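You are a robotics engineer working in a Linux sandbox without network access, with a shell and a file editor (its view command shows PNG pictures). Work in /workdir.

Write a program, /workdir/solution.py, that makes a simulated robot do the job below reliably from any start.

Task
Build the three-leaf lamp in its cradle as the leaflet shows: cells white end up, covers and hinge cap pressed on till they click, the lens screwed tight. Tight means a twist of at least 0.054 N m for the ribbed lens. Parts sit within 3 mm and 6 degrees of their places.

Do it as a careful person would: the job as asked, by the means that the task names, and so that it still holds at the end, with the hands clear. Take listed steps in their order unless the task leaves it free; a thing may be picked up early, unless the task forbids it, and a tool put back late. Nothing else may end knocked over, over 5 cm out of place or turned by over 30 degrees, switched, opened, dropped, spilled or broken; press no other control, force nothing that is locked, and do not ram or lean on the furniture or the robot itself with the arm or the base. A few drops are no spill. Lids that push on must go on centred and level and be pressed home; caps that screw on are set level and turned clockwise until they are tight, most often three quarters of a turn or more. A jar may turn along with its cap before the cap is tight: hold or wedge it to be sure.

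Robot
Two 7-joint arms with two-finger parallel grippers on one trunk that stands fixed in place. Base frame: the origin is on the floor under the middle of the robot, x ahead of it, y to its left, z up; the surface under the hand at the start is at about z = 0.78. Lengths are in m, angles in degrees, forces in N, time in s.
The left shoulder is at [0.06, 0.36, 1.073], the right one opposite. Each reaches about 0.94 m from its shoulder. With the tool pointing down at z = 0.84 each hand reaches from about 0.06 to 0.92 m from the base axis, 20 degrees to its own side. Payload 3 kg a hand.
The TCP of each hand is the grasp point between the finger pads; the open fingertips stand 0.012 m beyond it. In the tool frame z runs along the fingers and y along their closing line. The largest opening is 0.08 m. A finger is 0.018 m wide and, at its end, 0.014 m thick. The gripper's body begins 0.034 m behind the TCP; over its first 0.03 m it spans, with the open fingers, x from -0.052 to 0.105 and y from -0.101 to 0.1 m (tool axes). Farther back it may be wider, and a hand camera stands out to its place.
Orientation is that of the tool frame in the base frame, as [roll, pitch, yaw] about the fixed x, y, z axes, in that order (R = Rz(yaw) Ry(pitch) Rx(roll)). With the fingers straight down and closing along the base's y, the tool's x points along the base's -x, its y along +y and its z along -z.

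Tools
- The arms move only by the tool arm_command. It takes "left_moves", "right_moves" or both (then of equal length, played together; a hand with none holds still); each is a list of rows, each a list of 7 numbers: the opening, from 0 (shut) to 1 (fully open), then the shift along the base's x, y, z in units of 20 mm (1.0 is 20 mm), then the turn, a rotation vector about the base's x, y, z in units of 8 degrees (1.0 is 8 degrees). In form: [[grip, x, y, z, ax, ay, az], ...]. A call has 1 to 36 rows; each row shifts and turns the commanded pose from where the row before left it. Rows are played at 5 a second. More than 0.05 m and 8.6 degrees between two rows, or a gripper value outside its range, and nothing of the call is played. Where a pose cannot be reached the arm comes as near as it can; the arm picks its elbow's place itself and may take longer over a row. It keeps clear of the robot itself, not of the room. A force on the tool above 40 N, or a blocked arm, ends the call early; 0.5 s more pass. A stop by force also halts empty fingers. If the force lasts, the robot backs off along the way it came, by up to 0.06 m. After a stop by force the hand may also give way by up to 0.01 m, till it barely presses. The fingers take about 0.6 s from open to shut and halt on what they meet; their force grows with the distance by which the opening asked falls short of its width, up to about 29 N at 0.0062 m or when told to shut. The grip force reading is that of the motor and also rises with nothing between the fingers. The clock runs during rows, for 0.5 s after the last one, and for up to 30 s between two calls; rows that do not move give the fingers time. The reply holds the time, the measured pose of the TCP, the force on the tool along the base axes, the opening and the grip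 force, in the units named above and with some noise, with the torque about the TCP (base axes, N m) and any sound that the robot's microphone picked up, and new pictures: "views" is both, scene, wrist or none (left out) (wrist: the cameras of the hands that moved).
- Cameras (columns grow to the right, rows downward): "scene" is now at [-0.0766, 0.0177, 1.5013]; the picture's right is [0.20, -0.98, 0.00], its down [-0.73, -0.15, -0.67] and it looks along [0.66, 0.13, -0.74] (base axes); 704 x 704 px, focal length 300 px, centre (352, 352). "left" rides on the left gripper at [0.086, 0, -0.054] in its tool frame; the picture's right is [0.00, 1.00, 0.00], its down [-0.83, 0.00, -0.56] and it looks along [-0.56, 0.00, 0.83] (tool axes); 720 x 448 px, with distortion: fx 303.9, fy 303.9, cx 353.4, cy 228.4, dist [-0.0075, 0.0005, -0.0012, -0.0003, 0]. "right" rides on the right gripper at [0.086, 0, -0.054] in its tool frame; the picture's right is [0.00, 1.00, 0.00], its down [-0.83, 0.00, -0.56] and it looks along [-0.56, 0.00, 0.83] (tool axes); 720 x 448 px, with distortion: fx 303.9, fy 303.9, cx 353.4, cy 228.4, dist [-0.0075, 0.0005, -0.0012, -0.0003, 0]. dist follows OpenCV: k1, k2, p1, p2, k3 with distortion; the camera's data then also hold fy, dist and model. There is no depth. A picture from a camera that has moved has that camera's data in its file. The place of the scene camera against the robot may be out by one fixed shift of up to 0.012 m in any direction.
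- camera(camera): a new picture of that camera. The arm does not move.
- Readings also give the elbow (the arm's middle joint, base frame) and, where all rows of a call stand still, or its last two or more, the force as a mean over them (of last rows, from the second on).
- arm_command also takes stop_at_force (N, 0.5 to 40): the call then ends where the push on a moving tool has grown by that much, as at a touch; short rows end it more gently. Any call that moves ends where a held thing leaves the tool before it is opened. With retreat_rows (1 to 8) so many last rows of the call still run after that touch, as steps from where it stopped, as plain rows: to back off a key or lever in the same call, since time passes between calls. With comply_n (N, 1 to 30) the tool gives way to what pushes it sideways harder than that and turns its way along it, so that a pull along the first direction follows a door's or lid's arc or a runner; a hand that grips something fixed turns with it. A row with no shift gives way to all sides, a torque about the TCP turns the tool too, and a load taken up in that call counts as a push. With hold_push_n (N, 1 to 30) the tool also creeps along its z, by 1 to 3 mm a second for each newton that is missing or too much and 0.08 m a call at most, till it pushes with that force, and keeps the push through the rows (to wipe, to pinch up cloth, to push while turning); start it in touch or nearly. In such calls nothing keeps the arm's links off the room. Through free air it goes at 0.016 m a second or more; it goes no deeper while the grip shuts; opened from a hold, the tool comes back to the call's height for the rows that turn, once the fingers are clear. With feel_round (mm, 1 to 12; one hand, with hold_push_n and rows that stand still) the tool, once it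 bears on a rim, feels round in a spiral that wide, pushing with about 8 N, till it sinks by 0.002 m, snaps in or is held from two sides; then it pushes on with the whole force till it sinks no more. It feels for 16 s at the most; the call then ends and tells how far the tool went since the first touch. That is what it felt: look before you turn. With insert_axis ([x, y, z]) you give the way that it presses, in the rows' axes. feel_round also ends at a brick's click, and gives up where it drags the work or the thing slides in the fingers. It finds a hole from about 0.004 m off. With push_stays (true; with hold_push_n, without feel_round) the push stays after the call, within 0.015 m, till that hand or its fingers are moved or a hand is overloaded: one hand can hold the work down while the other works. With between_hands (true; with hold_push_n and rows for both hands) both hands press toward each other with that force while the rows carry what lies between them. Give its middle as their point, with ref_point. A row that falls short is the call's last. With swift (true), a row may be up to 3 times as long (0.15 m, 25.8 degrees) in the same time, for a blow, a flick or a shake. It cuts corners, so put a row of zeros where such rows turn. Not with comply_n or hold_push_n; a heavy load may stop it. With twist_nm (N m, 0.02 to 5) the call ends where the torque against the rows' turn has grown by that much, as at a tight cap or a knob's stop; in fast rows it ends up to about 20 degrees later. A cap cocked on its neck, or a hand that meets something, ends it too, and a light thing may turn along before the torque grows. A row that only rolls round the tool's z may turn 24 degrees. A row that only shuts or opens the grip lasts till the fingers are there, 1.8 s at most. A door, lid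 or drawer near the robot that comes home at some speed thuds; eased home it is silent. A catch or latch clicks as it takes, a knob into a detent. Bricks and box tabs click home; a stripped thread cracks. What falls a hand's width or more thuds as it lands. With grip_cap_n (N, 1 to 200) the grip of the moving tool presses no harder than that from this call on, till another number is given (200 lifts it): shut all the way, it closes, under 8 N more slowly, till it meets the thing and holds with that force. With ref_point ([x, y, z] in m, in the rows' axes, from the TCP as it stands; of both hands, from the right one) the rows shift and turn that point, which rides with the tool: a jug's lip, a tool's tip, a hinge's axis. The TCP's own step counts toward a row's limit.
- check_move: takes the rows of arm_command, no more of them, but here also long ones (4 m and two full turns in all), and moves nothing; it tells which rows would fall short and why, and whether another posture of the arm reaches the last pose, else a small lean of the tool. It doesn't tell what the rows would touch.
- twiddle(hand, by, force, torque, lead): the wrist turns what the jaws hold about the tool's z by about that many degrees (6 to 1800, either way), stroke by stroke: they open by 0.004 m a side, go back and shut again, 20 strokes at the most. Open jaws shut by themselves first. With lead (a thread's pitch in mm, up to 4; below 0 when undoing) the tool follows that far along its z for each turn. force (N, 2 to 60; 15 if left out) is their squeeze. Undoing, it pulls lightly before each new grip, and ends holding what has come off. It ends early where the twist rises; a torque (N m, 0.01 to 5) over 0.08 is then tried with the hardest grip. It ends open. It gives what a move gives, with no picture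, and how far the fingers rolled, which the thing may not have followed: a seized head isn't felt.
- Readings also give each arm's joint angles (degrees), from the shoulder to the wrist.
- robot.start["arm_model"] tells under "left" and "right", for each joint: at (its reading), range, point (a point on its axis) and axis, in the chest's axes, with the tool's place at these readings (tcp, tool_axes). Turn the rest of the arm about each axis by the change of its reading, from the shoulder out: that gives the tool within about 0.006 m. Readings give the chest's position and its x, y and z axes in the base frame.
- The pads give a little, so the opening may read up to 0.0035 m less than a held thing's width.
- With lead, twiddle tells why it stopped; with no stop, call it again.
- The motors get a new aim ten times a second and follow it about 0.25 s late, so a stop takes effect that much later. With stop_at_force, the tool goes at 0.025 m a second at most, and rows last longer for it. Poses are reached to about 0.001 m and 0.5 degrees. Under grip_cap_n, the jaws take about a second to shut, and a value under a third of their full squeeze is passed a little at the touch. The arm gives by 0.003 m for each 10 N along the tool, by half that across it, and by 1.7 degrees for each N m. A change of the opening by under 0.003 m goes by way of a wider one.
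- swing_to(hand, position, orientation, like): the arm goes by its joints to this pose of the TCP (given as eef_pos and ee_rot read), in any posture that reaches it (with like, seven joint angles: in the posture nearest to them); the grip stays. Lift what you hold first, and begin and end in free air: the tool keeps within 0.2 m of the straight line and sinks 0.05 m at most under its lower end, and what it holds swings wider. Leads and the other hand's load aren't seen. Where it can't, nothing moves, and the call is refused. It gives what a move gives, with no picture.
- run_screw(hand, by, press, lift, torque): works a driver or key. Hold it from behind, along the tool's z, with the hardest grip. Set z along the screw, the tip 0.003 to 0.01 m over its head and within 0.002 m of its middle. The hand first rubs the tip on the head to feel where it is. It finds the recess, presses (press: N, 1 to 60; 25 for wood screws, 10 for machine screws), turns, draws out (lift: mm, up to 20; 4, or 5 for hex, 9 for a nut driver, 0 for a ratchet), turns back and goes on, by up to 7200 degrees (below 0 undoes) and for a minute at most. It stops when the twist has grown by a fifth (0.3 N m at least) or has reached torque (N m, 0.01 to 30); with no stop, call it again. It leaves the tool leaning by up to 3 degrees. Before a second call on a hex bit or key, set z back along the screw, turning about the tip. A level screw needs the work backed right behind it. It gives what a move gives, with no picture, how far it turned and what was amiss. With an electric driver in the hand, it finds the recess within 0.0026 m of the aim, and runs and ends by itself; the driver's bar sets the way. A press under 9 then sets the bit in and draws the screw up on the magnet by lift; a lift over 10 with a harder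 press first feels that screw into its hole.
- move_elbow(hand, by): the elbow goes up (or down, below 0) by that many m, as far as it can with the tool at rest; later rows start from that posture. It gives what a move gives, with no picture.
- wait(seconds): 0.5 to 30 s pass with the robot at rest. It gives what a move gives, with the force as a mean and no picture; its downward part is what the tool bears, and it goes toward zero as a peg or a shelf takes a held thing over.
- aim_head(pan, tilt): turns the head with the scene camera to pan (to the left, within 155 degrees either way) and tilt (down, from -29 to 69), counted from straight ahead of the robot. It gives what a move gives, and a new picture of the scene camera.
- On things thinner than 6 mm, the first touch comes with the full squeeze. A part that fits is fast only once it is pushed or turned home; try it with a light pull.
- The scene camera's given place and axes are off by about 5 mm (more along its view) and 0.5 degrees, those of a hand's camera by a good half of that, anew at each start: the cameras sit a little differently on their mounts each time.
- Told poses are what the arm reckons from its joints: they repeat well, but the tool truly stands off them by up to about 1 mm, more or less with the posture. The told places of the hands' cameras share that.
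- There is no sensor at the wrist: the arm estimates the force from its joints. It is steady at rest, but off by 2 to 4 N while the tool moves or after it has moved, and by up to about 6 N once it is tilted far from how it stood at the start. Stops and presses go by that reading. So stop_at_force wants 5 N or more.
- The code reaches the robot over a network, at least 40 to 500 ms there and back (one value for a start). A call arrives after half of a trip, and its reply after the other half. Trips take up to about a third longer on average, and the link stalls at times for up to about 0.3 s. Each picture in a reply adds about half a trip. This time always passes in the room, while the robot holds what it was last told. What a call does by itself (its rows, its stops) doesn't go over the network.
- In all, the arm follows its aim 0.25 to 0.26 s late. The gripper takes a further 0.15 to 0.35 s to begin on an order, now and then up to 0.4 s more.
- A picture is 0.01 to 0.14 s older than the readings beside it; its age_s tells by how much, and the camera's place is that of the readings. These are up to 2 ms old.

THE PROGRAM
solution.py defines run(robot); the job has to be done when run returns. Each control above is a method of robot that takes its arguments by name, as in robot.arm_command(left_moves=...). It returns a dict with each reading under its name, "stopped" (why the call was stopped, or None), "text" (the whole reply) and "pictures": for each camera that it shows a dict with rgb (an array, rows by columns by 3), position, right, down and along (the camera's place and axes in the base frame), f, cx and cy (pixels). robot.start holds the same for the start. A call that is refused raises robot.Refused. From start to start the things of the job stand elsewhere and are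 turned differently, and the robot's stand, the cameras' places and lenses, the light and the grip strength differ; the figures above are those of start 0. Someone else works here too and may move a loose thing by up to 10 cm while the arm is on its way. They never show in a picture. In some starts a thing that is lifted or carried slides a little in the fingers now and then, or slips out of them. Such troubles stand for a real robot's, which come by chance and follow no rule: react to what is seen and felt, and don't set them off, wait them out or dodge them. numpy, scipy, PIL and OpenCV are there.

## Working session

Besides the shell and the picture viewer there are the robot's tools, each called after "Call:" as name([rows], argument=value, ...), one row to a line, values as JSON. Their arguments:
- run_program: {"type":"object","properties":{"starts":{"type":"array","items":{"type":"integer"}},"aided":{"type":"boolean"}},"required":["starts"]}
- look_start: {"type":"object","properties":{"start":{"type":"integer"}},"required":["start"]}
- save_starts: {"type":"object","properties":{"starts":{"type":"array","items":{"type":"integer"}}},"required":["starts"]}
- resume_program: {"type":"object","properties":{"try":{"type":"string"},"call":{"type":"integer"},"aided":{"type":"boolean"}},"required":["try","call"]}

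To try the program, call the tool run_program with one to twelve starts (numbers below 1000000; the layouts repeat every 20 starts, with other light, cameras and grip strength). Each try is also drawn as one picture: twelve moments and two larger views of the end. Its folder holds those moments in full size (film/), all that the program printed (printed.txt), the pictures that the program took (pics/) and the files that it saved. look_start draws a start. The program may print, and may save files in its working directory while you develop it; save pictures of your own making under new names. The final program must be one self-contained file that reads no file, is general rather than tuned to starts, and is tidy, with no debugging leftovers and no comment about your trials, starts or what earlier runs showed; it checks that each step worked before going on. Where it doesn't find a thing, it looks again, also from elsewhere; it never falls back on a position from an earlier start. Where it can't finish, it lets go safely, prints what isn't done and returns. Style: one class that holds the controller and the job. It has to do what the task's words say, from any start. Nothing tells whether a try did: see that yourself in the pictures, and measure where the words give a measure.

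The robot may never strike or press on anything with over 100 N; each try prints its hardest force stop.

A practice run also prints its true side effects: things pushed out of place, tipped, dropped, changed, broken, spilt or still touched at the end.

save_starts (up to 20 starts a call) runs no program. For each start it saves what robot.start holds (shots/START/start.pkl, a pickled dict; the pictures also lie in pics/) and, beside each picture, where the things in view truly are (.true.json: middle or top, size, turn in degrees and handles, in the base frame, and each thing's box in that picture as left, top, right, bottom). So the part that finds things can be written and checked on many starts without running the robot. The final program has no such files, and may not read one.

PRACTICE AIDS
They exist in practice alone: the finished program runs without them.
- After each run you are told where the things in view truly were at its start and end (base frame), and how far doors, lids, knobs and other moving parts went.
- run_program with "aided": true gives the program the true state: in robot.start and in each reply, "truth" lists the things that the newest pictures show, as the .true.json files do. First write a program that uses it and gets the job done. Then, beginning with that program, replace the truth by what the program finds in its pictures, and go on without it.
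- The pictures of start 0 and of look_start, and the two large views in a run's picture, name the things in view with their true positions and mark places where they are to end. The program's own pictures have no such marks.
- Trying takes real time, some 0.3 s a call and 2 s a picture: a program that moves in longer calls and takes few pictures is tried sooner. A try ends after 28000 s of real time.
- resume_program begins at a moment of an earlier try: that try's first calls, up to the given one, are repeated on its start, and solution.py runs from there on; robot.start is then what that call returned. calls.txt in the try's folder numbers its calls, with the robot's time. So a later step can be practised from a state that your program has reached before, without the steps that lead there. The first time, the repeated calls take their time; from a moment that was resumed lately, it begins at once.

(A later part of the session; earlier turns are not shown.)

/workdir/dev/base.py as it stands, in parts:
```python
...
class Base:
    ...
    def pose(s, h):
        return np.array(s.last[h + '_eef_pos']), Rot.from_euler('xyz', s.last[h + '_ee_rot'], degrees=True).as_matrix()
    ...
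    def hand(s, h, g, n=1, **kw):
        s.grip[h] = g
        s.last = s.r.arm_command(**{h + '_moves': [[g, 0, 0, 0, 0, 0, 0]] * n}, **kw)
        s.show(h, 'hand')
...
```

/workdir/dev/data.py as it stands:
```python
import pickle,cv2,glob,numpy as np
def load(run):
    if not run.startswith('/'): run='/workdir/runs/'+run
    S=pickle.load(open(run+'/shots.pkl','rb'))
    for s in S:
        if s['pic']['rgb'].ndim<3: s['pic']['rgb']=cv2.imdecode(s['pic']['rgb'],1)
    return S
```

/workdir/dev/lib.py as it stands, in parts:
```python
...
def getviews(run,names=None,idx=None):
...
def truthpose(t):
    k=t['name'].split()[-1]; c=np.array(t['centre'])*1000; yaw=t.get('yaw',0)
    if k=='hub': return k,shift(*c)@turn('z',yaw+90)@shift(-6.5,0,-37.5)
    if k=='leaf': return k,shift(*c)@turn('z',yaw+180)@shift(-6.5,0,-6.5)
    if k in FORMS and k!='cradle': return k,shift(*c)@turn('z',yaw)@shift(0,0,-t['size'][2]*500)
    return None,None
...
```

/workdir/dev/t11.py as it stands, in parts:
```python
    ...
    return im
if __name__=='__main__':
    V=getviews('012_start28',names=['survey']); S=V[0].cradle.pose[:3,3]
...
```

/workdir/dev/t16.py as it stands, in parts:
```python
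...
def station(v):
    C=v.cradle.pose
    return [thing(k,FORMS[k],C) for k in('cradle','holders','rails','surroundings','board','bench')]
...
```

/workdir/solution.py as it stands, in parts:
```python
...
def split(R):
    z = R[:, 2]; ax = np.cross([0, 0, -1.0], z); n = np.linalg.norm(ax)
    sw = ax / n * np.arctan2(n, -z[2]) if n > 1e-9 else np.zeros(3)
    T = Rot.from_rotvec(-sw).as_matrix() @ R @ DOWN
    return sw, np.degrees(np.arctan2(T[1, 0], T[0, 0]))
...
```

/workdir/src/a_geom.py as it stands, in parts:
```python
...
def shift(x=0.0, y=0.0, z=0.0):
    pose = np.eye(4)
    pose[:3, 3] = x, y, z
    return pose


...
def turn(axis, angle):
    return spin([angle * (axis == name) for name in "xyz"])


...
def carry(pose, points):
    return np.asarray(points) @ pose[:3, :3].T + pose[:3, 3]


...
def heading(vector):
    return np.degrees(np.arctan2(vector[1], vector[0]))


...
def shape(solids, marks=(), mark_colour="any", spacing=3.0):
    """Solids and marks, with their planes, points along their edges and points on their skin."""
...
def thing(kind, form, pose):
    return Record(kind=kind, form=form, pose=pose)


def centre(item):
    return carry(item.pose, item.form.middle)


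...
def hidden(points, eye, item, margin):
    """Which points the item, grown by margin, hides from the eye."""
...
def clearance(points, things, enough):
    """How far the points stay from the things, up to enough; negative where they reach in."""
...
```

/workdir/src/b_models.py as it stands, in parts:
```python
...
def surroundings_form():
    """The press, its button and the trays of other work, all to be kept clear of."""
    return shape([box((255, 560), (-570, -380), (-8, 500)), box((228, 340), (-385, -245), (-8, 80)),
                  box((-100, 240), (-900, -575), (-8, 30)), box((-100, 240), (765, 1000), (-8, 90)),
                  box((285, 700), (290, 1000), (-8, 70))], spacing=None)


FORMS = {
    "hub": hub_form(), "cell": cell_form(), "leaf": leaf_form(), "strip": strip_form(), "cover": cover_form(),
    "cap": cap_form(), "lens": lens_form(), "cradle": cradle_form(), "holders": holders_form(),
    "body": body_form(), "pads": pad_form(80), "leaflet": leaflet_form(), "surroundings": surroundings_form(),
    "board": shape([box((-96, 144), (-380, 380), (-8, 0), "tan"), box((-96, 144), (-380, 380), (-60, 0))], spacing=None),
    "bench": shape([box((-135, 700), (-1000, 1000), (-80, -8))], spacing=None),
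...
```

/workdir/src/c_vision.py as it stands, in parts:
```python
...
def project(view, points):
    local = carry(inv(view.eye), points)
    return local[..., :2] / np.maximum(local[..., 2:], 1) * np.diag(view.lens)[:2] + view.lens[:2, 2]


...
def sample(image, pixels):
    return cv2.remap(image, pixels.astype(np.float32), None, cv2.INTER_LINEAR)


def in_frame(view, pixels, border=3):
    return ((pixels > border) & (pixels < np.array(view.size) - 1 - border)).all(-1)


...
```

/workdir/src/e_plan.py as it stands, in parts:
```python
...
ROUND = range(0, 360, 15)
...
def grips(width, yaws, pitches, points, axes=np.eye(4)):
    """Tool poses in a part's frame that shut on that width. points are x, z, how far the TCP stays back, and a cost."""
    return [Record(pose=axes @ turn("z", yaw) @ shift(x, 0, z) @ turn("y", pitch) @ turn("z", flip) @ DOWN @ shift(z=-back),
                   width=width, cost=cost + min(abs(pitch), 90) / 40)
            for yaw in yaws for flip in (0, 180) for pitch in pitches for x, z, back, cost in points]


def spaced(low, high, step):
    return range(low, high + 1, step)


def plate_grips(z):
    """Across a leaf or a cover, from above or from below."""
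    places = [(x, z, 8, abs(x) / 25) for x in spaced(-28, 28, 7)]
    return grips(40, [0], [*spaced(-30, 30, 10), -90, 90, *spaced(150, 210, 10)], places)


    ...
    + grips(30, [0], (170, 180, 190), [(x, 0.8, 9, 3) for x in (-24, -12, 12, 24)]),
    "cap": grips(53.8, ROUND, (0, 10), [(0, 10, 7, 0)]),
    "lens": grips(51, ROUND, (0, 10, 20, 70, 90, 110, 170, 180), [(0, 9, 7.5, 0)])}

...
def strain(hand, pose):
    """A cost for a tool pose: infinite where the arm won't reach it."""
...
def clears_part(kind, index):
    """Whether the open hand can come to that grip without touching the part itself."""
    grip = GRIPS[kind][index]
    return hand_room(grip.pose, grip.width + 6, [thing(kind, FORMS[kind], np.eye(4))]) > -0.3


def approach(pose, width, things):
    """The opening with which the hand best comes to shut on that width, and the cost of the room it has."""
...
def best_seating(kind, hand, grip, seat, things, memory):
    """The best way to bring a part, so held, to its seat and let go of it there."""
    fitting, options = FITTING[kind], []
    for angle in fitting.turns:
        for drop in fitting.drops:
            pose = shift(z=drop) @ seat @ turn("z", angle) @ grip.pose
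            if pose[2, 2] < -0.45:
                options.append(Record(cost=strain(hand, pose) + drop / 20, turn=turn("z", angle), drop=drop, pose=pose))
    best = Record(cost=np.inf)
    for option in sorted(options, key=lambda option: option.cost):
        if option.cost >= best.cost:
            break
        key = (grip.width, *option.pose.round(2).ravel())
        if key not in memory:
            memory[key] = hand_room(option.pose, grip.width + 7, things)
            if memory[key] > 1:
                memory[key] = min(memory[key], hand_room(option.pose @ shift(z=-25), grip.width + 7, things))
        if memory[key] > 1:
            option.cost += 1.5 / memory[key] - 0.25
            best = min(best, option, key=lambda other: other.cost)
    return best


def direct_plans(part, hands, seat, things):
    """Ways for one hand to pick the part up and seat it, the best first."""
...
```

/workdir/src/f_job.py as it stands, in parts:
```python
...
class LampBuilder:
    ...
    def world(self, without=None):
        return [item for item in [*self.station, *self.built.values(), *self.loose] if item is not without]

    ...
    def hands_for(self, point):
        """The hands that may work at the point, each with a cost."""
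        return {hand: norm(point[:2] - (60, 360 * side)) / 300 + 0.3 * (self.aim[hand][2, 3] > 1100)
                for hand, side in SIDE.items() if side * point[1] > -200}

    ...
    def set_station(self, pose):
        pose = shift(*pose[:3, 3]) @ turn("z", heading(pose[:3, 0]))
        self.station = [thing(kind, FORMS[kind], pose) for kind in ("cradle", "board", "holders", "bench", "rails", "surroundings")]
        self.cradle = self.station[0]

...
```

```bash
cd /workdir/dev; cat > t21.py <<'EOF'
import time, json
from lib import *
def layout(n):
    T=[]
    for cam in('scene','left','right'):
        for t in json.load(open(f'/workdir/shots/{n}/pics/000_{cam}.true.json'))['things']:
            if all(t['name']!=o['name'] or norm(np.subtract(t['centre'],o['centre']))>0.002 for o in T): T.append(t)
    return T
SS=[(500,150),(650,0),(550,-50),(550,50),(600,-50),(550,50),(450,150),(550,-50),(550,50),(650,0),(550,-50),(500,50),(600,0),(500,0),(600,50),(650,50),(500,0),(650,-50),(550,150),(600,-50)]
class Fake(LampBuilder):
    def __init__(s,n):
        s.built={}; s.loose=[]; s.aim={h:shift(400,0,1000) for h in SIDE}
        s.set_station(shift(*SS[n],788))
        for t in layout(n):
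            k,T=truthpose(t)
            if k: it=thing(k,FORMS[k],T); it.tilt=t['tilt']; s.loose.append(it)
            elif 'leaflet' in t['name'] : s.station.append(thing('leaflet',FORMS['leaflet'],shift(SS[n][0]+174,t['centre'][1]*1000,780)))
if __name__=='__main__':
  for n in map(int,sys.argv[1:]):
    b=Fake(n); s=f'{n} ({len(b.loose)},{len(b.station)}):'
    for kind,c in COUNT.items():
        for i in range(c):
            seat=b.seat(kind,i); P=[p for p in b.loose if p.kind==kind]
            if P:
                part=P[0]; t0=time.time()
                pl=next(direct_plans(part,b.hands_for(centre(part)),seat,b.world(part)),None)
                s+=f' {kind[:2]}'+('!' if part.tilt>20 else '')+(f'{pl.hand[0].upper()}{pl.cost:.1f}/{pl.seating.drop:.0f}' if pl else '=NONE')+(f'({time.time()-t0:.0f}s)' if time.time()-t0>1.5 else '')
                b.loose=[p for p in b.loose if p is not part]
            b.built[kind,i]=thing(kind,FORMS[kind],seat)
    print(s,flush=True)
EOF
python t21.py $(seq 0 19)
```

```text
0 (15,6): huL2.4/0 ceL1.8/10(2s) ceL1.9/10(3s) ceL2.1/10(3s) le=NONE leL2.0/0 leL2.8/0 stR3.4/10 stR3.2/10 stR3.4/10 co=NONE coR1.7/0 coR2.0/0 ca=NONE leR2.4/0
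1 (15,6): huL2.5/0 ceL2.4/10(2s) ceL2.4/10(3s) ceL2.7/10(3s) leL2.8/0 leL2.8/0 leL3.2/0 stR3.7/10 stR3.3/10 stR3.7/10 coR2.3/0 coR2.3/0 coR2.6/0 ca=NONE leR2.6/0
2 (15,6): huL2.2/0 ceL2.1/10(2s) ceL2.2/10(3s) ceL3.1/10(8s) leL3.3/0 leL2.3/0 leL3.1/0 stR3.2/10 stR3.0/10 stR3.3/10 coR1.7/0 coR2.0/0 coR3.4/0 ca=NONE leR2.2/0
3 (15,6): huL2.0/0 ceL2.0/10(2s) ceL2.0/10(2s) ce!L3.9/10(8s) leL2.3/0 leL3.5/0 le=NONE stR3.3/10 stR3.1/10 stR3.4/10 coR1.8/0 coR1.9/0 co=NONE ca=NONE leR2.3/0
4 (15,6): huL2.2/0 ceL2.5/10(2s) ceL2.3/10(3s) ceL2.4/10(3s) leL2.9/0 leL3.0/0 leL2.7/0 stR3.3/10 stR3.1/10 stR3.5/10 coR2.2/0 coR2.5/0 coR2.8/0 ca=NONE leR1.6/0
5 (15,6): huL2.2/0 ceL2.0/10(2s) ceL2.1/10(2s) ceL2.2/10(2s) leL2.3/0 leL2.3/0 le=NONE stR3.3/10 stR3.1/10 stR3.4/10 coR1.9/0 coR2.0/0 coR2.2/0 ca=NONE le=NONE
6 (15,6): huL1.8/0 ceL1.7/10(2s) ceL1.7/10(3s) ceL1.7/10(2s) leL1.9/0 leL1.9/0 le=NONE stR3.2/10 stR3.1/10 stR3.2/10 coR1.6/0 coR1.9/0 co=NONE ca=NONE leR2.2/0
7 (16,6): huL3.3/12 ceL2.1/10(3s) ceL2.3/10(4s) ceL3.9/10(22s) le=NONE le=NONE leL3.6/0 st=NONE stR3.0/10 stR3.3/10 co=NONE coR2.2/0 coR3.2/0 ca=NONE leR1.9/0
8 (15,6): huL2.6/0 ce!L1.9/10(2s) ceL2.1/10(3s) ceL2.1/10(2s) leL2.3/0 leL3.7/0 leL2.7/0 stR3.3/10 stR3.1/10 stR3.4/10 coR2.0/0 coR1.7/0 coR2.5/0 ca=NONE le=NONE
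9 (15,6): huL2.5/0 ceL2.6/10(2s) ceL2.4/10(3s) ceL2.5/10(2s) leL2.7/0 le=NONE leL2.9/0 stR3.7/10 stR3.3/10 stR3.7/10 coR2.4/0 coR2.6/0 coR2.5/0 ca=NONE leR2.6/0
10 (15,6): huL2.2/0 ceL2.4/10(2s) ceL2.2/10(3s) ceL2.2/10(3s) leL2.0/0 leL2.3/0 leL2.9/0 stR3.2/10 stR3.0/10 stR3.3/10 coR2.2/0 coR2.2/0 coR2.8/0 ca=NONE leR2.2/0
11 (16,6): huL2.0/0 ceL1.7/10(2s) ceL2.1/10(3s) ceL2.1/10(2s) le=NONE leL2.0/0 leL4.8/0 st=NONE stR3.8/10 st=NONE co=NONE coR3.5/0 coR3.7/0 ca=NONE le=NONE(3s)
12 (15,6): huL2.3/0 ceL2.2/10(2s) ceL2.3/10(3s) ceL2.3/10(2s) leL2.3/0 leL2.4/0 le=NONE stR3.4/10 stR3.2/10 stR3.5/10 coR3.5/0 coR2.2/0 coR2.5/0 ca=NONE le=NONE
13 (15,6): huL2.3/0 ceL1.9/10(2s) ceL2.0/10(3s) ceL2.0/10(2s) leL1.9/0 leL2.3/0 leL2.9/0 stR3.1/10 stR2.9/10 stR3.2/10 coR1.7/0 coR1.9/0 coR3.4/0 ca=NONE leR2.1/0
14 (15,6): huL2.3/0 ceL2.2/10(2s) ceL2.2/10(3s) ceL2.3/10(2s) leL2.2/0 leL2.4/0 leL2.6/0 stR3.5/10 stR3.3/10 stR3.6/10 coR2.0/0 coR2.2/0 coR2.5/0 ca=NONE leR4.3/0
15 (15,6): huL2.5/0 ceL2.8/10(2s) ceL2.4/10(3s) ceL2.4/10(2s) leL2.8/0 le=NONE leL3.0/0 stR4.4/10 stR3.4/10 stR3.7/10 coR3.7/0 coR2.0/0 coR2.8/0 ca=NONE leR2.6/0
16 (15,6): huL2.0/0 ce!L1.9/10(2s) ceL2.0/10(3s) ceL2.0/10(2s) leL2.1/0 leL2.1/0 leL2.7/0 stR3.1/10 stR2.9/10 stR3.2/10 coR1.7/0 coR1.9/0 coR2.3/0 ca=NONE leR2.1/0
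17 (15,6): huL2.0/0 ceL2.5/10(2s) ceL2.5/10(3s) ce!=NONE(17s) le=NONE le=NONE leL2.9/0 stR3.6/10 stR3.3/10 stR3.7/10 coR2.3/0 coR2.6/0 coR2.9/0 ca=NONE leR2.5/0
18 (15,6): huL2.1/0 ceL1.9/10(2s) ceL2.1/10(3s) ceL2.3/10(2s) leL2.2/0 leL2.3/0 leL3.5/0 stR3.8/10 stR3.3/10 stR3.5/10 co=NONE coR2.3/0 coR2.2/0 ca=NONE leR4.1/0
19 (15,6): hu!L3.1/0 ceL2.2/10(3s) ceL2.3/10(3s) ceL2.4/10(3s) leL2.5/0 leL2.5/0 leL2.8/0 stR3.3/10 stR3.1/10 stR3.5/10 coR2.1/0 co=NONE coR2.4/0 ca=NONE leR2.4/0
```

```bash
cd /workdir; ls runs/010_start12 | head; grep -n -i "cap" runs/009_start12/printed.txt | head -20 | cut -c1-260; grep -n -i "strip\|chip" runs/00[5-8]_start12/printed.txt | head -30 | cut -c1-260
```

```text
calls.txt
film
film.png
pics
printed.txt
shots.pkl
solution.py
```

```bash
cd /workdir/dev; cat > t22.py <<'EOF'
from t21 import *
from collections import Counter
def why(b,part,seat):
    C=Counter(); things=b.world(part); mem={}
    hands=b.hands_for(centre(part))
    for hand in hands:
        for index,grip in enumerate(GRIPS[part.kind]):
            p=part.pose@grip.pose
            if p[2,2]>=-0.4: continue
            if strain(hand,p)==np.inf: C[hand[0]+':pickstrain']+=1; continue
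            if not clears_part(part.kind,index): C[hand[0]+':part']+=1; continue
            if approach(p,grip.width,things)[0]==np.inf: C[hand[0]+':pickroom']+=1; continue
            if all(strain(hand,seat@turn('z',a)@grip.pose)==np.inf for a in FITTING[part.kind].turns): C[hand[0]+':seatstrain']+=1; continue
            if best_seating(part.kind,hand,grip,seat,things,mem).cost==np.inf: C[hand[0]+':seatroom']+=1; continue
            C['ok']+=1
    return dict(C)
for n in map(int,sys.argv[1:]):
    b=Fake(n)
    for kind,c in COUNT.items():
        for i in range(c):
            seat=b.seat(kind,i); P=[p for p in b.loose if p.kind==kind]
            if P:
                part=P[0]
                if kind not in('cell','hub'):
                    pl=next(direct_plans(part,b.hands_for(centre(part)),seat,b.world(part)),None)
                    if not pl:
                        g=GRIPS[kind][0]
                        near=[(o.kind,round(clearance(carry(part.pose,part.form.skin),[o],30))) for o in b.world(part) if clearance(carry(part.pose,part.form.skin),[o],30)<30 and o.kind not in('board','bench')]
                        print(n,kind,i,part.pose[:3,3],round(heading(part.pose[:3,0])),'tilt',part.tilt,why(b,part,seat),near)
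                b.loose=[p for p in b.loose if p is not part]
            b.built[kind,i]=thing(kind,FORMS[kind],seat)
EOF
python t22.py 0 3 5 6 7 8 9 11 12 15 17 18 19 | grep -v " cap "
```

```text
0 leaf 0 [419.22 556.9  779.5 ] -163 tilt 0 {'l:pickroom': 126} [('rails', 4)]
0 cover 0 [ 690.  -121.   779.5] 56 tilt 0 {'l:pickstrain': 36, 'l:pickroom': 90, 'r:pickroom': 63, 'r:pickstrain': 63} [('rails', 0), ('surroundings', -1)]
3 leaf 2 [767.32 363.72 780.5 ] 75 tilt 0 {'l:pickroom': 117, 'l:seatroom': 9} [('rails', 0)]
3 cover 2 [ 718.  -271.   784.5] -108 tilt 18 {'r:pickstrain': 63, 'r:pickroom': 63} [('rails', 24), ('surroundings', 29)]
5 leaf 2 [727.55 409.48 779.5 ] -86 tilt 0 {'l:pickroom': 126} [('rails', 23)]
5 lens 0 [ 748. -226.  780.] -103 tilt 0 {'r:pickstrain': 24, 'r:pickroom': 120} [('rails', 0), ('surroundings', 4)]
6 leaf 2 [664.05 462.79 780.5 ] -63 tilt 0 {'l:pickroom': 91, 'l:pickstrain': 35} [('rails', 0)]
6 cover 2 [ 607.  -226.   784.5] 90 tilt 18 {'r:pickroom': 126} []
7 leaf 0 [472.91 320.95 787.5 ] 51 tilt 0 {'l:pickroom': 72, 'l:seatroom': 54} [('rails', 13)]
7 leaf 1 [586.9  321.78 787.5 ] 107 tilt 0 {'l:pickstrain': 63, 'l:pickroom': 31, 'l:seatstrain': 32} []
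7 strip 0 [ 497.  -255.   797.5] -90 tilt 0 {'r:pickroom': 3, 'r:seatroom': 1} [('holders', 0)]
7 cover 0 [ 459.  -371.   787.5] -5 tilt 0 {'r:seatroom': 114, 'r:pickroom': 12} [('rails', 8)]
8 lens 0 [ 748. -211.  780.] -153 tilt 0 {'r:pickroom': 126, 'r:pickstrain': 18} [('rails', 0), ('surroundings', 4)]
9 leaf 1 [766.51 400.44 785.5 ] -148 tilt 8 {'l:pickstrain': 16, 'l:pickroom': 93, 'l:seatroom': 9, 'l:seatstrain': 8} [('leaf', 25)]
11 leaf 0 [703.45 471.21 780.5 ] 173 tilt 0 {'l:pickroom': 56, 'l:pickstrain': 24, 'l:seatroom': 46} [('rails', 0)]
11 strip 0 [ 447.  -155.   797.5] -90 tilt 0 {'l:pickroom': 3, 'l:pickstrain': 1, 'r:pickroom': 2, 'r:pickstrain': 1, 'r:seatroom': 1} [('holders', 0)]
11 strip 2 [ 603.  -155.   797.5] -90 tilt 0 {'l:pickroom': 3, 'l:pickstrain': 1, 'r:pickroom': 3, 'r:pickstrain': 1} [('holders', 0), ('leaflet', 15)]
11 cover 0 [ 486.  -361.   784.5] 87 tilt 7 {'r:pickroom': 17, 'r:seatroom': 109} []
11 lens 0 [593. -42. 788.] -90 tilt 0 {'l:pickroom': 120, 'l:pickstrain': 24, 'r:pickstrain': 18, 'r:pickroom': 126} [('leaflet', 6)]
12 leaf 2 [810.18 380.74 780.5 ] 54 tilt 0 {'l:pickroom': 94, 'l:seatroom': 4, 'l:pickstrain': 28} [('rails', 0)]
12 lens 0 [ 799. -317.  780.] -98 tilt 0 {'r:pickroom': 110, 'r:pickstrain': 34} [('rails', 0), ('surroundings', 3)]
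15 leaf 1 [858.1  428.44 780.5 ] -82 tilt 0 {'l:pickstrain': 126} [('rails', 0)]
17 leaf 0 [601.72 354.32 784.5 ] 15 tilt 8 {'l:pickroom': 126} [('leaf', 28)]
17 leaf 1 [862.15 298.84 780.5 ] -64 tilt 0 {'l:pickroom': 29, 'l:pickstrain': 97} [('rails', 0)]
18 cover 0 [438.  -92.  781.5] 88 tilt 8 {'l:pickstrain': 63, 'l:pickroom': 63, 'r:pickroom': 63, 'r:pickstrain': 63} [('holders', 27), ('rails', 2)]
19 cover 1 [ 795.  -405.   780.5] -61 tilt 0 {'r:pickroom': 114, 'r:pickstrain': 12} [('rails', 0), ('surroundings', -4), ('cover', 28)]
```

```bash
cd /workdir/dev; python - <<'EOF'
from t21 import *
from collections import Counter
C=Counter()
for n in range(20):
    for t in layout(n):
        C[t['name']]+=1
        if t['name'].split()[-1] not in COUNT and n in (5,7,11): print(n,SS[n],t)
print(C)
EOF
grep -n -i -B2 -A12 "cap" /workdir/runs/009_start12/solution.py | tail -60
```

```text
5 (550, 50) {'name': 'lamp cradle', 'centre': [0.572, 0.05, 0.825], 'size': [0.235, 0.205, 0.075], 'yaw': -90.0, 'tilt': 0, 'foot_top_z': [0.788, 0.863], 'box': [307, 373, 402, 452]}
7 (550, -50) {'name': 'lamp leaflet', 'centre': [0.807, 0.023, 0.913], 'size': [0.42, 0.193, 0.265], 'yaw': -90.0, 'tilt': 0, 'foot_top_z': [0.78, 1.046], 'box': [260, 221, 397, 324]}
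11 (500, 50) {'name': 'lamp leaflet', 'centre': [0.757, 0.062, 0.913], 'size': [0.42, 0.193, 0.265], 'yaw': -90.0, 'tilt': 0, 'foot_top_z': [0.78, 1.046], 'box': [290, 141, 463, 275]}
Counter({'purple cell': 60, 'grey leaf': 60, 'light strip': 60, 'opal cover': 60, 'orange hub': 20, 'orange hinge cap': 20, 'ribbed lens': 20, 'lamp cradle': 11, 'press ram': 3, 'green press button': 2, 'lamp leaflet': 2, 'battery': 1})
117-    b.dump()
118-    h = 'left'
119:    pick(b, h, [0.693, 0.096, 0.84], 0, 0.9, 'cap') if 0 else None
120-    b.go(h, [0.693, 0.096, 0.96], down(-90), g=0.9)
121:    b.snap(h, 'cap')
122-    b.go(h, [0.693, 0.096, 0.81], stop_at_force=8); b.show(h)
123:    b.snap(h, 'cap')
124-    b.dump()
```

```bash
cd /workdir/dev; python - <<'EOF'
from t21 import *
for n in range(20):
    for t in layout(n):
        if t['name'] in('press ram','green press button','battery'): print(n,np.array(t['centre'])*1000-(*SS[n],788),t['name'],t['size'],t['foot_top_z'])
A=getviews('012_start39',names=['survey'])+getviews('012_start20',names=['survey'])
ims=[]
for v in A:
    if v.hand=='right':
        im=np.clip(v.rgb,0,255).astype(np.uint8).copy()
        for kind in('surroundings','rails','board'):
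            for s in FORMS[kind].solids[:2]:
                P=carry(v.cradle.pose,s.points)
                for i in range(8):
                    for j in range(i):
                        if bin(i^j).count('1')==1:
                            Q=P[i]+np.linspace(0,1,60)[:,None]*(P[j]-P[i]); Q=Q[carry(inv(v.eye),Q)[:,2]>20]
                            for q in project(v,Q): 
                                if 0<q[0]<720 and 0<q[1]<448: im[int(q[1]),int(q[0])]=(255,0,255)
        ims.append(im)
Image.fromarray(np.vstack([np.hstack(ims[:2]),np.hstack(ims[2:4])])).save('/workdir/v/a.png')
EOF
cat /workdir/runs/010_start12/solution.py | sed -n 78,140p
```

```text
    p = np.array(p); R = down(yaw) if R is None else R
    b.go(h, [p[0], p[1], 0.95], R, g=g)
    b.go(h, p - 0.02 * R[:, 2])
    b.go(h, p, stop_at_force=10)
    b.hand(h, 0)
    b.go(h, [p[0], p[1], 0.95])
    tr(b.snap(h, 'held ' + name), name)
def put(b, h, p, yaw, g, name, up=0.03, f=10, rel=True):
    p = np.array(p)
    b.go(h, [p[0], p[1], 0.95], down(yaw))
    b.go(h, p + Z(up), still=2)
    b.snap(h, 'over ' + name)
    b.go(h, p, stop_at_force=f); b.show(h, 'put')
    if not rel: return
    b.hand(h, g)
    b.go(h, p + Z(0.05))
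    tr(b.snap(h, 'done ' + name), name)
    b.go(h, [p[0], p[1], 0.95])
def press(b, h, n, d=0.002):
    for k in range(n):
        b.go(h, b.cmd[h][0] - Z(d), still=0); b.show(h)
        if 'snap' in b.last['text'] or b.last[h + '_ft_force'][2] > 33: break
def side(b, h, o, P):
    sg = 1 if o == 'left' else -1
    b.go(h, P + Z(0.01), down(0))
    b.go(o, P + [0, sg * 0.35, 0], down(-sg * 90, -60))
    b.look(o, P, 0.24, -sg * 90, -60, 'side')
    b.go(h, P + Z(0.07)); b.snap(o, 'side')
    b.go(o, P + [0, sg * 0.35, 0.02])
    b.go(o, [0.45, sg * 0.45, 1.05], down(0))
def run(robot):
    b = Base(robot)
    C = np.array([0.6012, 0.0003, 0])
    h = 'left'
    b.go(h, [0.693, 0.096, 0.805], stop_at_force=8); b.show(h)
    b.hand(h, 0); b.snap(h, 'held')
    b.go(h, [0.693, 0.096, 0.96]); tr(b.snap(h, 'held'), 'cap')
    side(b, h, 'right', np.array([0.5, 0.1, 1.0]))
    put(b, h, C + Z(0.880), 0, 0.8, 'cap', 0.03, f=6, rel=False)
    tr(b.snap(h, 'x'), 'cap')
    if 'snap' not in b.last['text']: press(b, h, 10)
    b.hand(h, 0.8)
    b.go(h, C + Z(0.94)); tr(b.snap(h, 'x'), 'cap')
    b.go(h, [0.45, 0.45, 1.05])
    h = 'right'
    b.look(h, [0.799, -0.317, 0.795], 0.13, 0, 0, 'lens')
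    b.go(h, [0.75, -0.317, 0.95])
    pick(b, h, [0.799, -0.317, 0.797], 0, 0.9, 'lens')
    side(b, h, 'left', np.array([0.5, -0.1, 1.0]))
    put(b, h, C + Z(0.89), 150, 0.8, 'lens', 0.03, f=6, rel=False)
    tr(b.snap(h, 'x'), 'lens')
    b.dump()Traceback (most recent call last):
  File "<stdin>", line 4, in <module>
KeyError: 'size'
```

```bash
cd /workdir/dev; python - <<'EOF'
from t21 import *
for n in range(20):
    for t in layout(n):
        if t['name'] in('press ram','green press button','battery'): print(n,SS[n],t)
A=getviews('012_start39',names=['survey'])+getviews('012_start20',names=['survey'])
ims=[]
for v in A:
    if v.hand=='right':
        im=np.clip(v.rgb,0,255).astype(np.uint8).copy()
        for kind in('surroundings','rails','board'):
            for s in FORMS[kind].solids[:2]:
                P=carry(v.cradle.pose,s.points)
                for i in range(8):
                    for j in range(i):
                        if bin(i^j).count('1')==1:
                            Q=P[i]+np.linspace(0,1,60)[:,None]*(P[j]-P[i]); Q=Q[carry(inv(v.eye),Q)[:,2]>20]
                            for q in project(v,Q): 
                                if 0<q[0]<720 and 0<q[1]<448: im[int(q[1]),int(q[0])]=(255,0,255)
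        ims.append(im)
Image.fromarray(np.vstack([np.hstack(ims[:2]),np.hstack(ims[2:4])])).save('/workdir/v/a.png')
EOF
```

```text
0 (500, 150) {'name': 'press ram', 'centre': [0.876, -0.296, 1.079], 'moves': 'slides', 'axis': [0.0, 0.0, -1.0], 'now': 0.0, 'shut_open': [0.0, 0.105]}
1 (650, 0) {'name': 'battery', 'centre': [0.588, -0.631, 0.793], 'size': [0.018, 0.018, 0.065], 'yaw': -4.0, 'tilt': 90, 'foot_top_z': [0.784, 0.802], 'box': [547, 308, 573, 315]}
3 (550, 50) {'name': 'press ram', 'centre': [0.926, -0.396, 1.079], 'moves': 'slides', 'axis': [0.0, 0.0, -1.0], 'now': 0.0, 'shut_open': [0.0, 0.105], 'box': [467, 237, 472, 247]}
6 (450, 150) {'name': 'green press button', 'centre': [0.746, -0.191, 0.857], 'moves': 'slides', 'axis': [0.0, 0.0, -1.0], 'now': -0.0, 'shut_open': [0.0, 0.005], 'box': [489, 228, 498, 235]}
13 (500, 0) {'name': 'green press button', 'centre': [0.796, -0.341, 0.857], 'moves': 'slides', 'axis': [0.0, 0.0, -1.0], 'now': -0.0, 'shut_open': [0.0, 0.005]}
16 (500, 0) {'name': 'press ram', 'centre': [0.876, -0.446, 1.079], 'moves': 'slides', 'axis': [0.0, 0.0, -1.0], 'now': 0.0, 'shut_open': [0.0, 0.105], 'box': [508, 201, 515, 213]}
```

View /workdir/v/a.png

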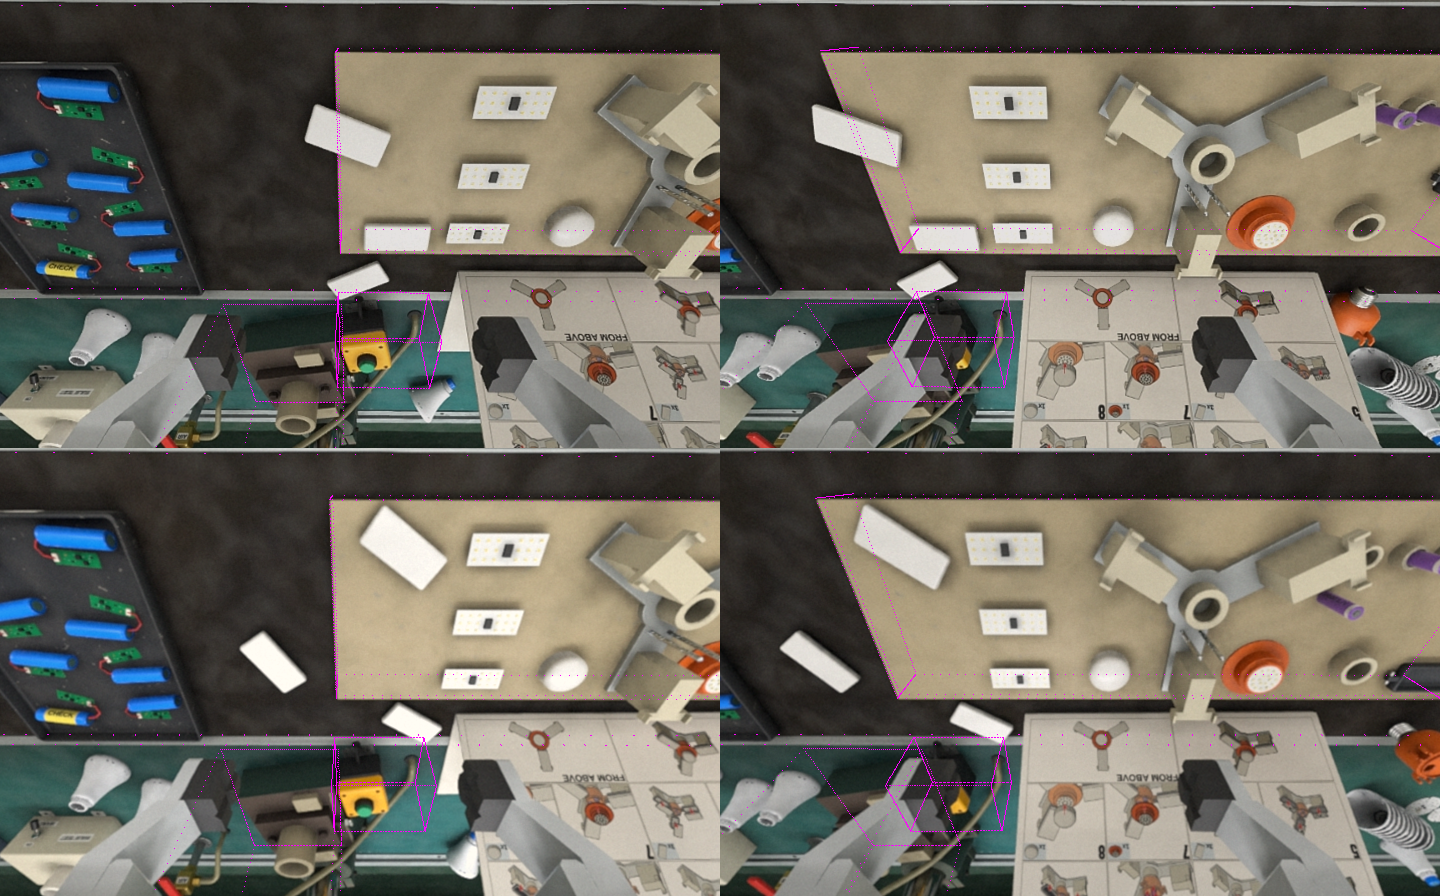

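```bash
cd /workdir/dev; cat > t23.py <<'EOF'
from t21 import *
A=getviews('012_start39')+getviews('012_start23')+getviews('010_start12')
B=[box((262,330),(-376,-306),(-8,58)),box((236,262),(-352,-330),(-8,32)),box((284,308),(-353,-329),(58,73)),box((255,560),(-570,-380),(-8,500))]
ims=[]
for v in A:
    c=carry(v.cradle.pose,(270,-335,20)); q=project(v,c); d=carry(inv(v.eye),c)[2]
    if d>20 and in_frame(v,q,40) and not hidden(c[None],v.eye[:3,3],v.fingers[0],1)[0]:
        r=int(110*304/d); k=230/r
        M=np.float32([[k,0,230-k*q[0]],[0,k,230-k*q[1]]])
        im=cv2.warpAffine(np.clip(v.rgb*1.5,0,255).astype(np.uint8),M,(460,460),flags=cv2.INTER_CUBIC)
        for s in B:
            P=carry(v.cradle.pose,s.points)
            for i in range(8):
                for j in range(i):
                    if bin(i^j).count('1')==1:
                        Q=P[i]+np.linspace(0,1,40)[:,None]*(P[j]-P[i]); Q=Q[carry(inv(v.eye),Q)[:,2]>20]
                        for p in project(v,Q)@M[:,:2].T+M[:,2]: cv2.circle(im,tuple(np.clip(p,-9,999).astype(int).tolist()),1,(255,0,255),-1)
        ims.append((d,im)); print(v.shot['name'],carry(inv(v.cradle.pose),v.eye[:3,3]),d)
ims=[i for d,i in sorted(ims,key=lambda e:e[0])][:6]
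while len(ims)<6: ims.append(ims[0]*0)
Image.fromarray(np.vstack([np.hstack(ims[:3]),np.hstack(ims[3:6])])).save('/workdir/v/a.png')
EOF
python t23.py
```

```text
survey [-119.44  138.32  328.04] 474.2354316639238
cradle [-138.74   -1.47  232.34] 405.2725521862235
cradle [-139.24   -1.43  232.13] 407.43351029634715
fingers [-139.14   -1.17  232.03] 407.6228383052126
fingers [-139.04   -1.17  232.03] 407.56635008454595
fingers [-139.04   -1.17  232.03] 407.56635008454595
survey [-117.32 -362.2   329.07] 472.16869031230493
fingers [-136.62   -3.25  233.82] 403.1023102617912
fingers [-136.62   -3.25  233.82] 403.1023102617912
cover [  57.58 -357.35  200.07] 267.7904438805775
lens [-44.32 -94.95 214.12] 335.5956003503843
survey [-112.12  139.17  321.96] 464.2056189207283
fingers [-131.09   -1.27  225.88] 395.2742245668055
fingers [-131.09   -1.27  225.88] 395.2742245668055
survey [-114.84 -359.81  323.71] 468.18026291822457
fingers [-133.61    0.48  228.02] 400.9277181467578
fingers [-133.61    0.48  228.02] 400.9277181467578
cover [  34.96 -320.89  198.75] 280.2498958050313
x [-87.79   0.33 206.83] 357.3397828483435
held lens [ 110.43 -317.09  218.92] 254.20799854114995
side [-99.74 140.36 193.58] 461.14878520181605
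side [-99.9  140.16 192.48] 461.67141532905174
```

View /workdir/v/a.png

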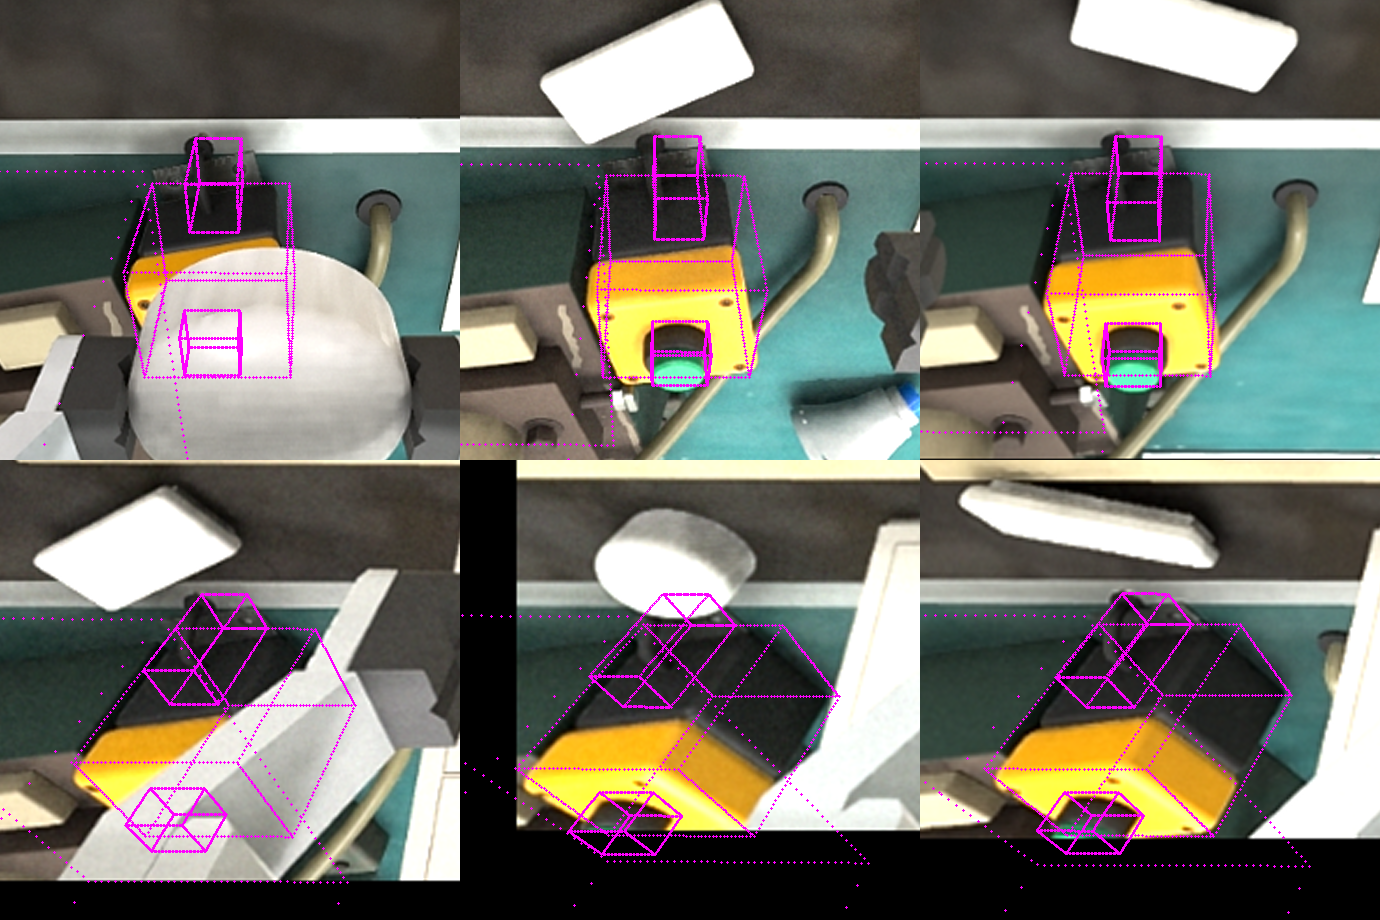

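```bash
cd /workdir; python - <<'EOF'
import re
p='src/b_models.py'; s=open(p).read()
s=s.replace("""    return shape([box((255, 560), (-570, -380), (-8, 500)), box((228, 340), (-385, -245), (-8, 80)),
""","""    return shape([box((255, 560), (-570, -380), (-8, 500)), box((256, 336), (-382, -301), (-8, 59)),
                  box((277, 315), (-360, -322), (59, 80)), box((233, 258), (-362, -330), (-8, 30)),
                  box((262, 340), (-310, -255), (-8, 65)),
""")
open(p,'w').write(s)
p='src/e_plan.py'; s=open(p).read()
s=s.replace("""    places = [(x, z, 8, abs(x) / 25) for x in spaced(-28, 28, 7)]
    return grips(40, [0], [*spaced(-30, 30, 10), -90, 90, *spaced(150, 210, 10)], places)""",
"""    places = [(x, z, back, abs(x) / 25 + cost) for x in spaced(-35, 35, 7) for back, cost in ((8, 0), (11, 0.8), (13.5, 1.8))]
    return grips(40, [0], [*spaced(-50, 50, 10), -90, 90, *spaced(150, 210, 10)], places)""")
s=s.replace("""grips(53.8, ROUND, (0, 10), [(0, 10, 7, 0)])""","""grips(53.8, ROUND, (0, 10), [(0, 10, 10, 0), (0, 10, 13, 0.8)])""")
s=s.replace("""grips(51, ROUND, (0, 10, 20, 70, 90, 110, 170, 180), [(0, 9, 7.5, 0)])""","""grips(51, ROUND, (0, 10, 20, 30, 70, 90, 110, 170, 180), [(0, 9, 7.5, 0), (0, 9, 12, 0.8)])""")
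s=s.replace("strain(hand, pose) + drop / 20","strain(hand, pose) + drop / fitting.entry * 2")
open(p,'w').write(s)
p='dev/t21.py'; s=open(p).read()
s=s.replace("""            if k: it""","""            if k in COUNT: it""").replace("""            elif 'leaflet' in t['name'] : s.station.append(thing('leaflet',FORMS['leaflet'],shift(SS[n][0]+174,t['centre'][1]*1000,780)))
""","""        s.station.append(thing('leaflet',FORMS['leaflet'],shift(SS[n][0]+(180 if n==7 else 174),SS[n][1]+{7:73,11:12,19:-10}.get(n,20),780)))
""")
open(p,'w').write(s)
EOF
cd dev; python t22.py $(seq 0 19)
```

```text
0 cover 0 [ 690.  -121.   779.5] 56 tilt 0 {'l:pickstrain': 402, 'l:pickroom': 324, 'r:pickroom': 298, 'r:part': 8, 'r:pickstrain': 420} [('rails', 0)]
3 leaf 2 [767.32 363.72 780.5 ] 75 tilt 0 {'l:pickroom': 670, 'l:part': 54, 'l:pickstrain': 2} [('rails', 0)]
3 cover 2 [ 718.  -271.   784.5] -108 tilt 18 {'r:pickstrain': 363, 'r:pickroom': 348, 'r:part': 15} [('rails', 24)]
6 leaf 2 [664.05 462.79 780.5 ] -63 tilt 0 {'l:pickroom': 482, 'l:part': 44, 'l:pickstrain': 200} [('rails', 0)]
6 cover 2 [ 607.  -226.   784.5] 90 tilt 18 {'r:pickroom': 670, 'r:part': 30, 'r:pickstrain': 26} []
15 leaf 1 [858.1  428.44 780.5 ] -82 tilt 0 {'l:pickstrain': 726} [('rails', 0)]
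17 leaf 1 [862.15 298.84 780.5 ] -64 tilt 0 {'l:pickroom': 162, 'l:part': 9, 'l:pickstrain': 555} [('rails', 0)]
19 cover 1 [ 795.  -405.   780.5] -61 tilt 0 {'r:pickroom': 531, 'r:part': 15, 'r:pickstrain': 180} [('rails', 0), ('surroundings', 7), ('cover', 28)]
```

```bash
cd /workdir/dev; python - <<'EOF'
from t21 import *
ims=[]
for run in ('20','23','24','28','37','39'):
    A=[v for v in getviews('012_start'+run,names=['survey']) if v.hand=='left']
    v=max(A,key=lambda v:v.eye[1,3])
    xs,ys=np.arange(100,520,1.0),np.arange(700,130,-1.0)
    g=np.stack(np.meshgrid(ys,xs[::-1]),-1)[...,::-1]; P=np.concatenate([g,np.full((*g.shape[:2],1),15.0)],-1)
    im=sample(np.clip(v.rgb*1.2,0,255),project(v,carry(v.cradle.pose,P))).astype(np.uint8)
    for x in range(100,520,50): im[len(xs)-1-(x-100),::4]=(255,0,255); cv2.putText(im,str(x),(2,len(xs)-(x-100)-3),0,0.4,(255,255,0))
    for y in range(150,700,50): im[::4,700-y]=(255,0,255); cv2.putText(im,str(y),(700-y,12),0,0.4,(255,255,0))
    ims.append(im)
Image.fromarray(np.vstack([np.hstack(ims[:3]),np.hstack(ims[3:6])])).save('/workdir/v/a.png')
EOF
```

```text
(no output)
```

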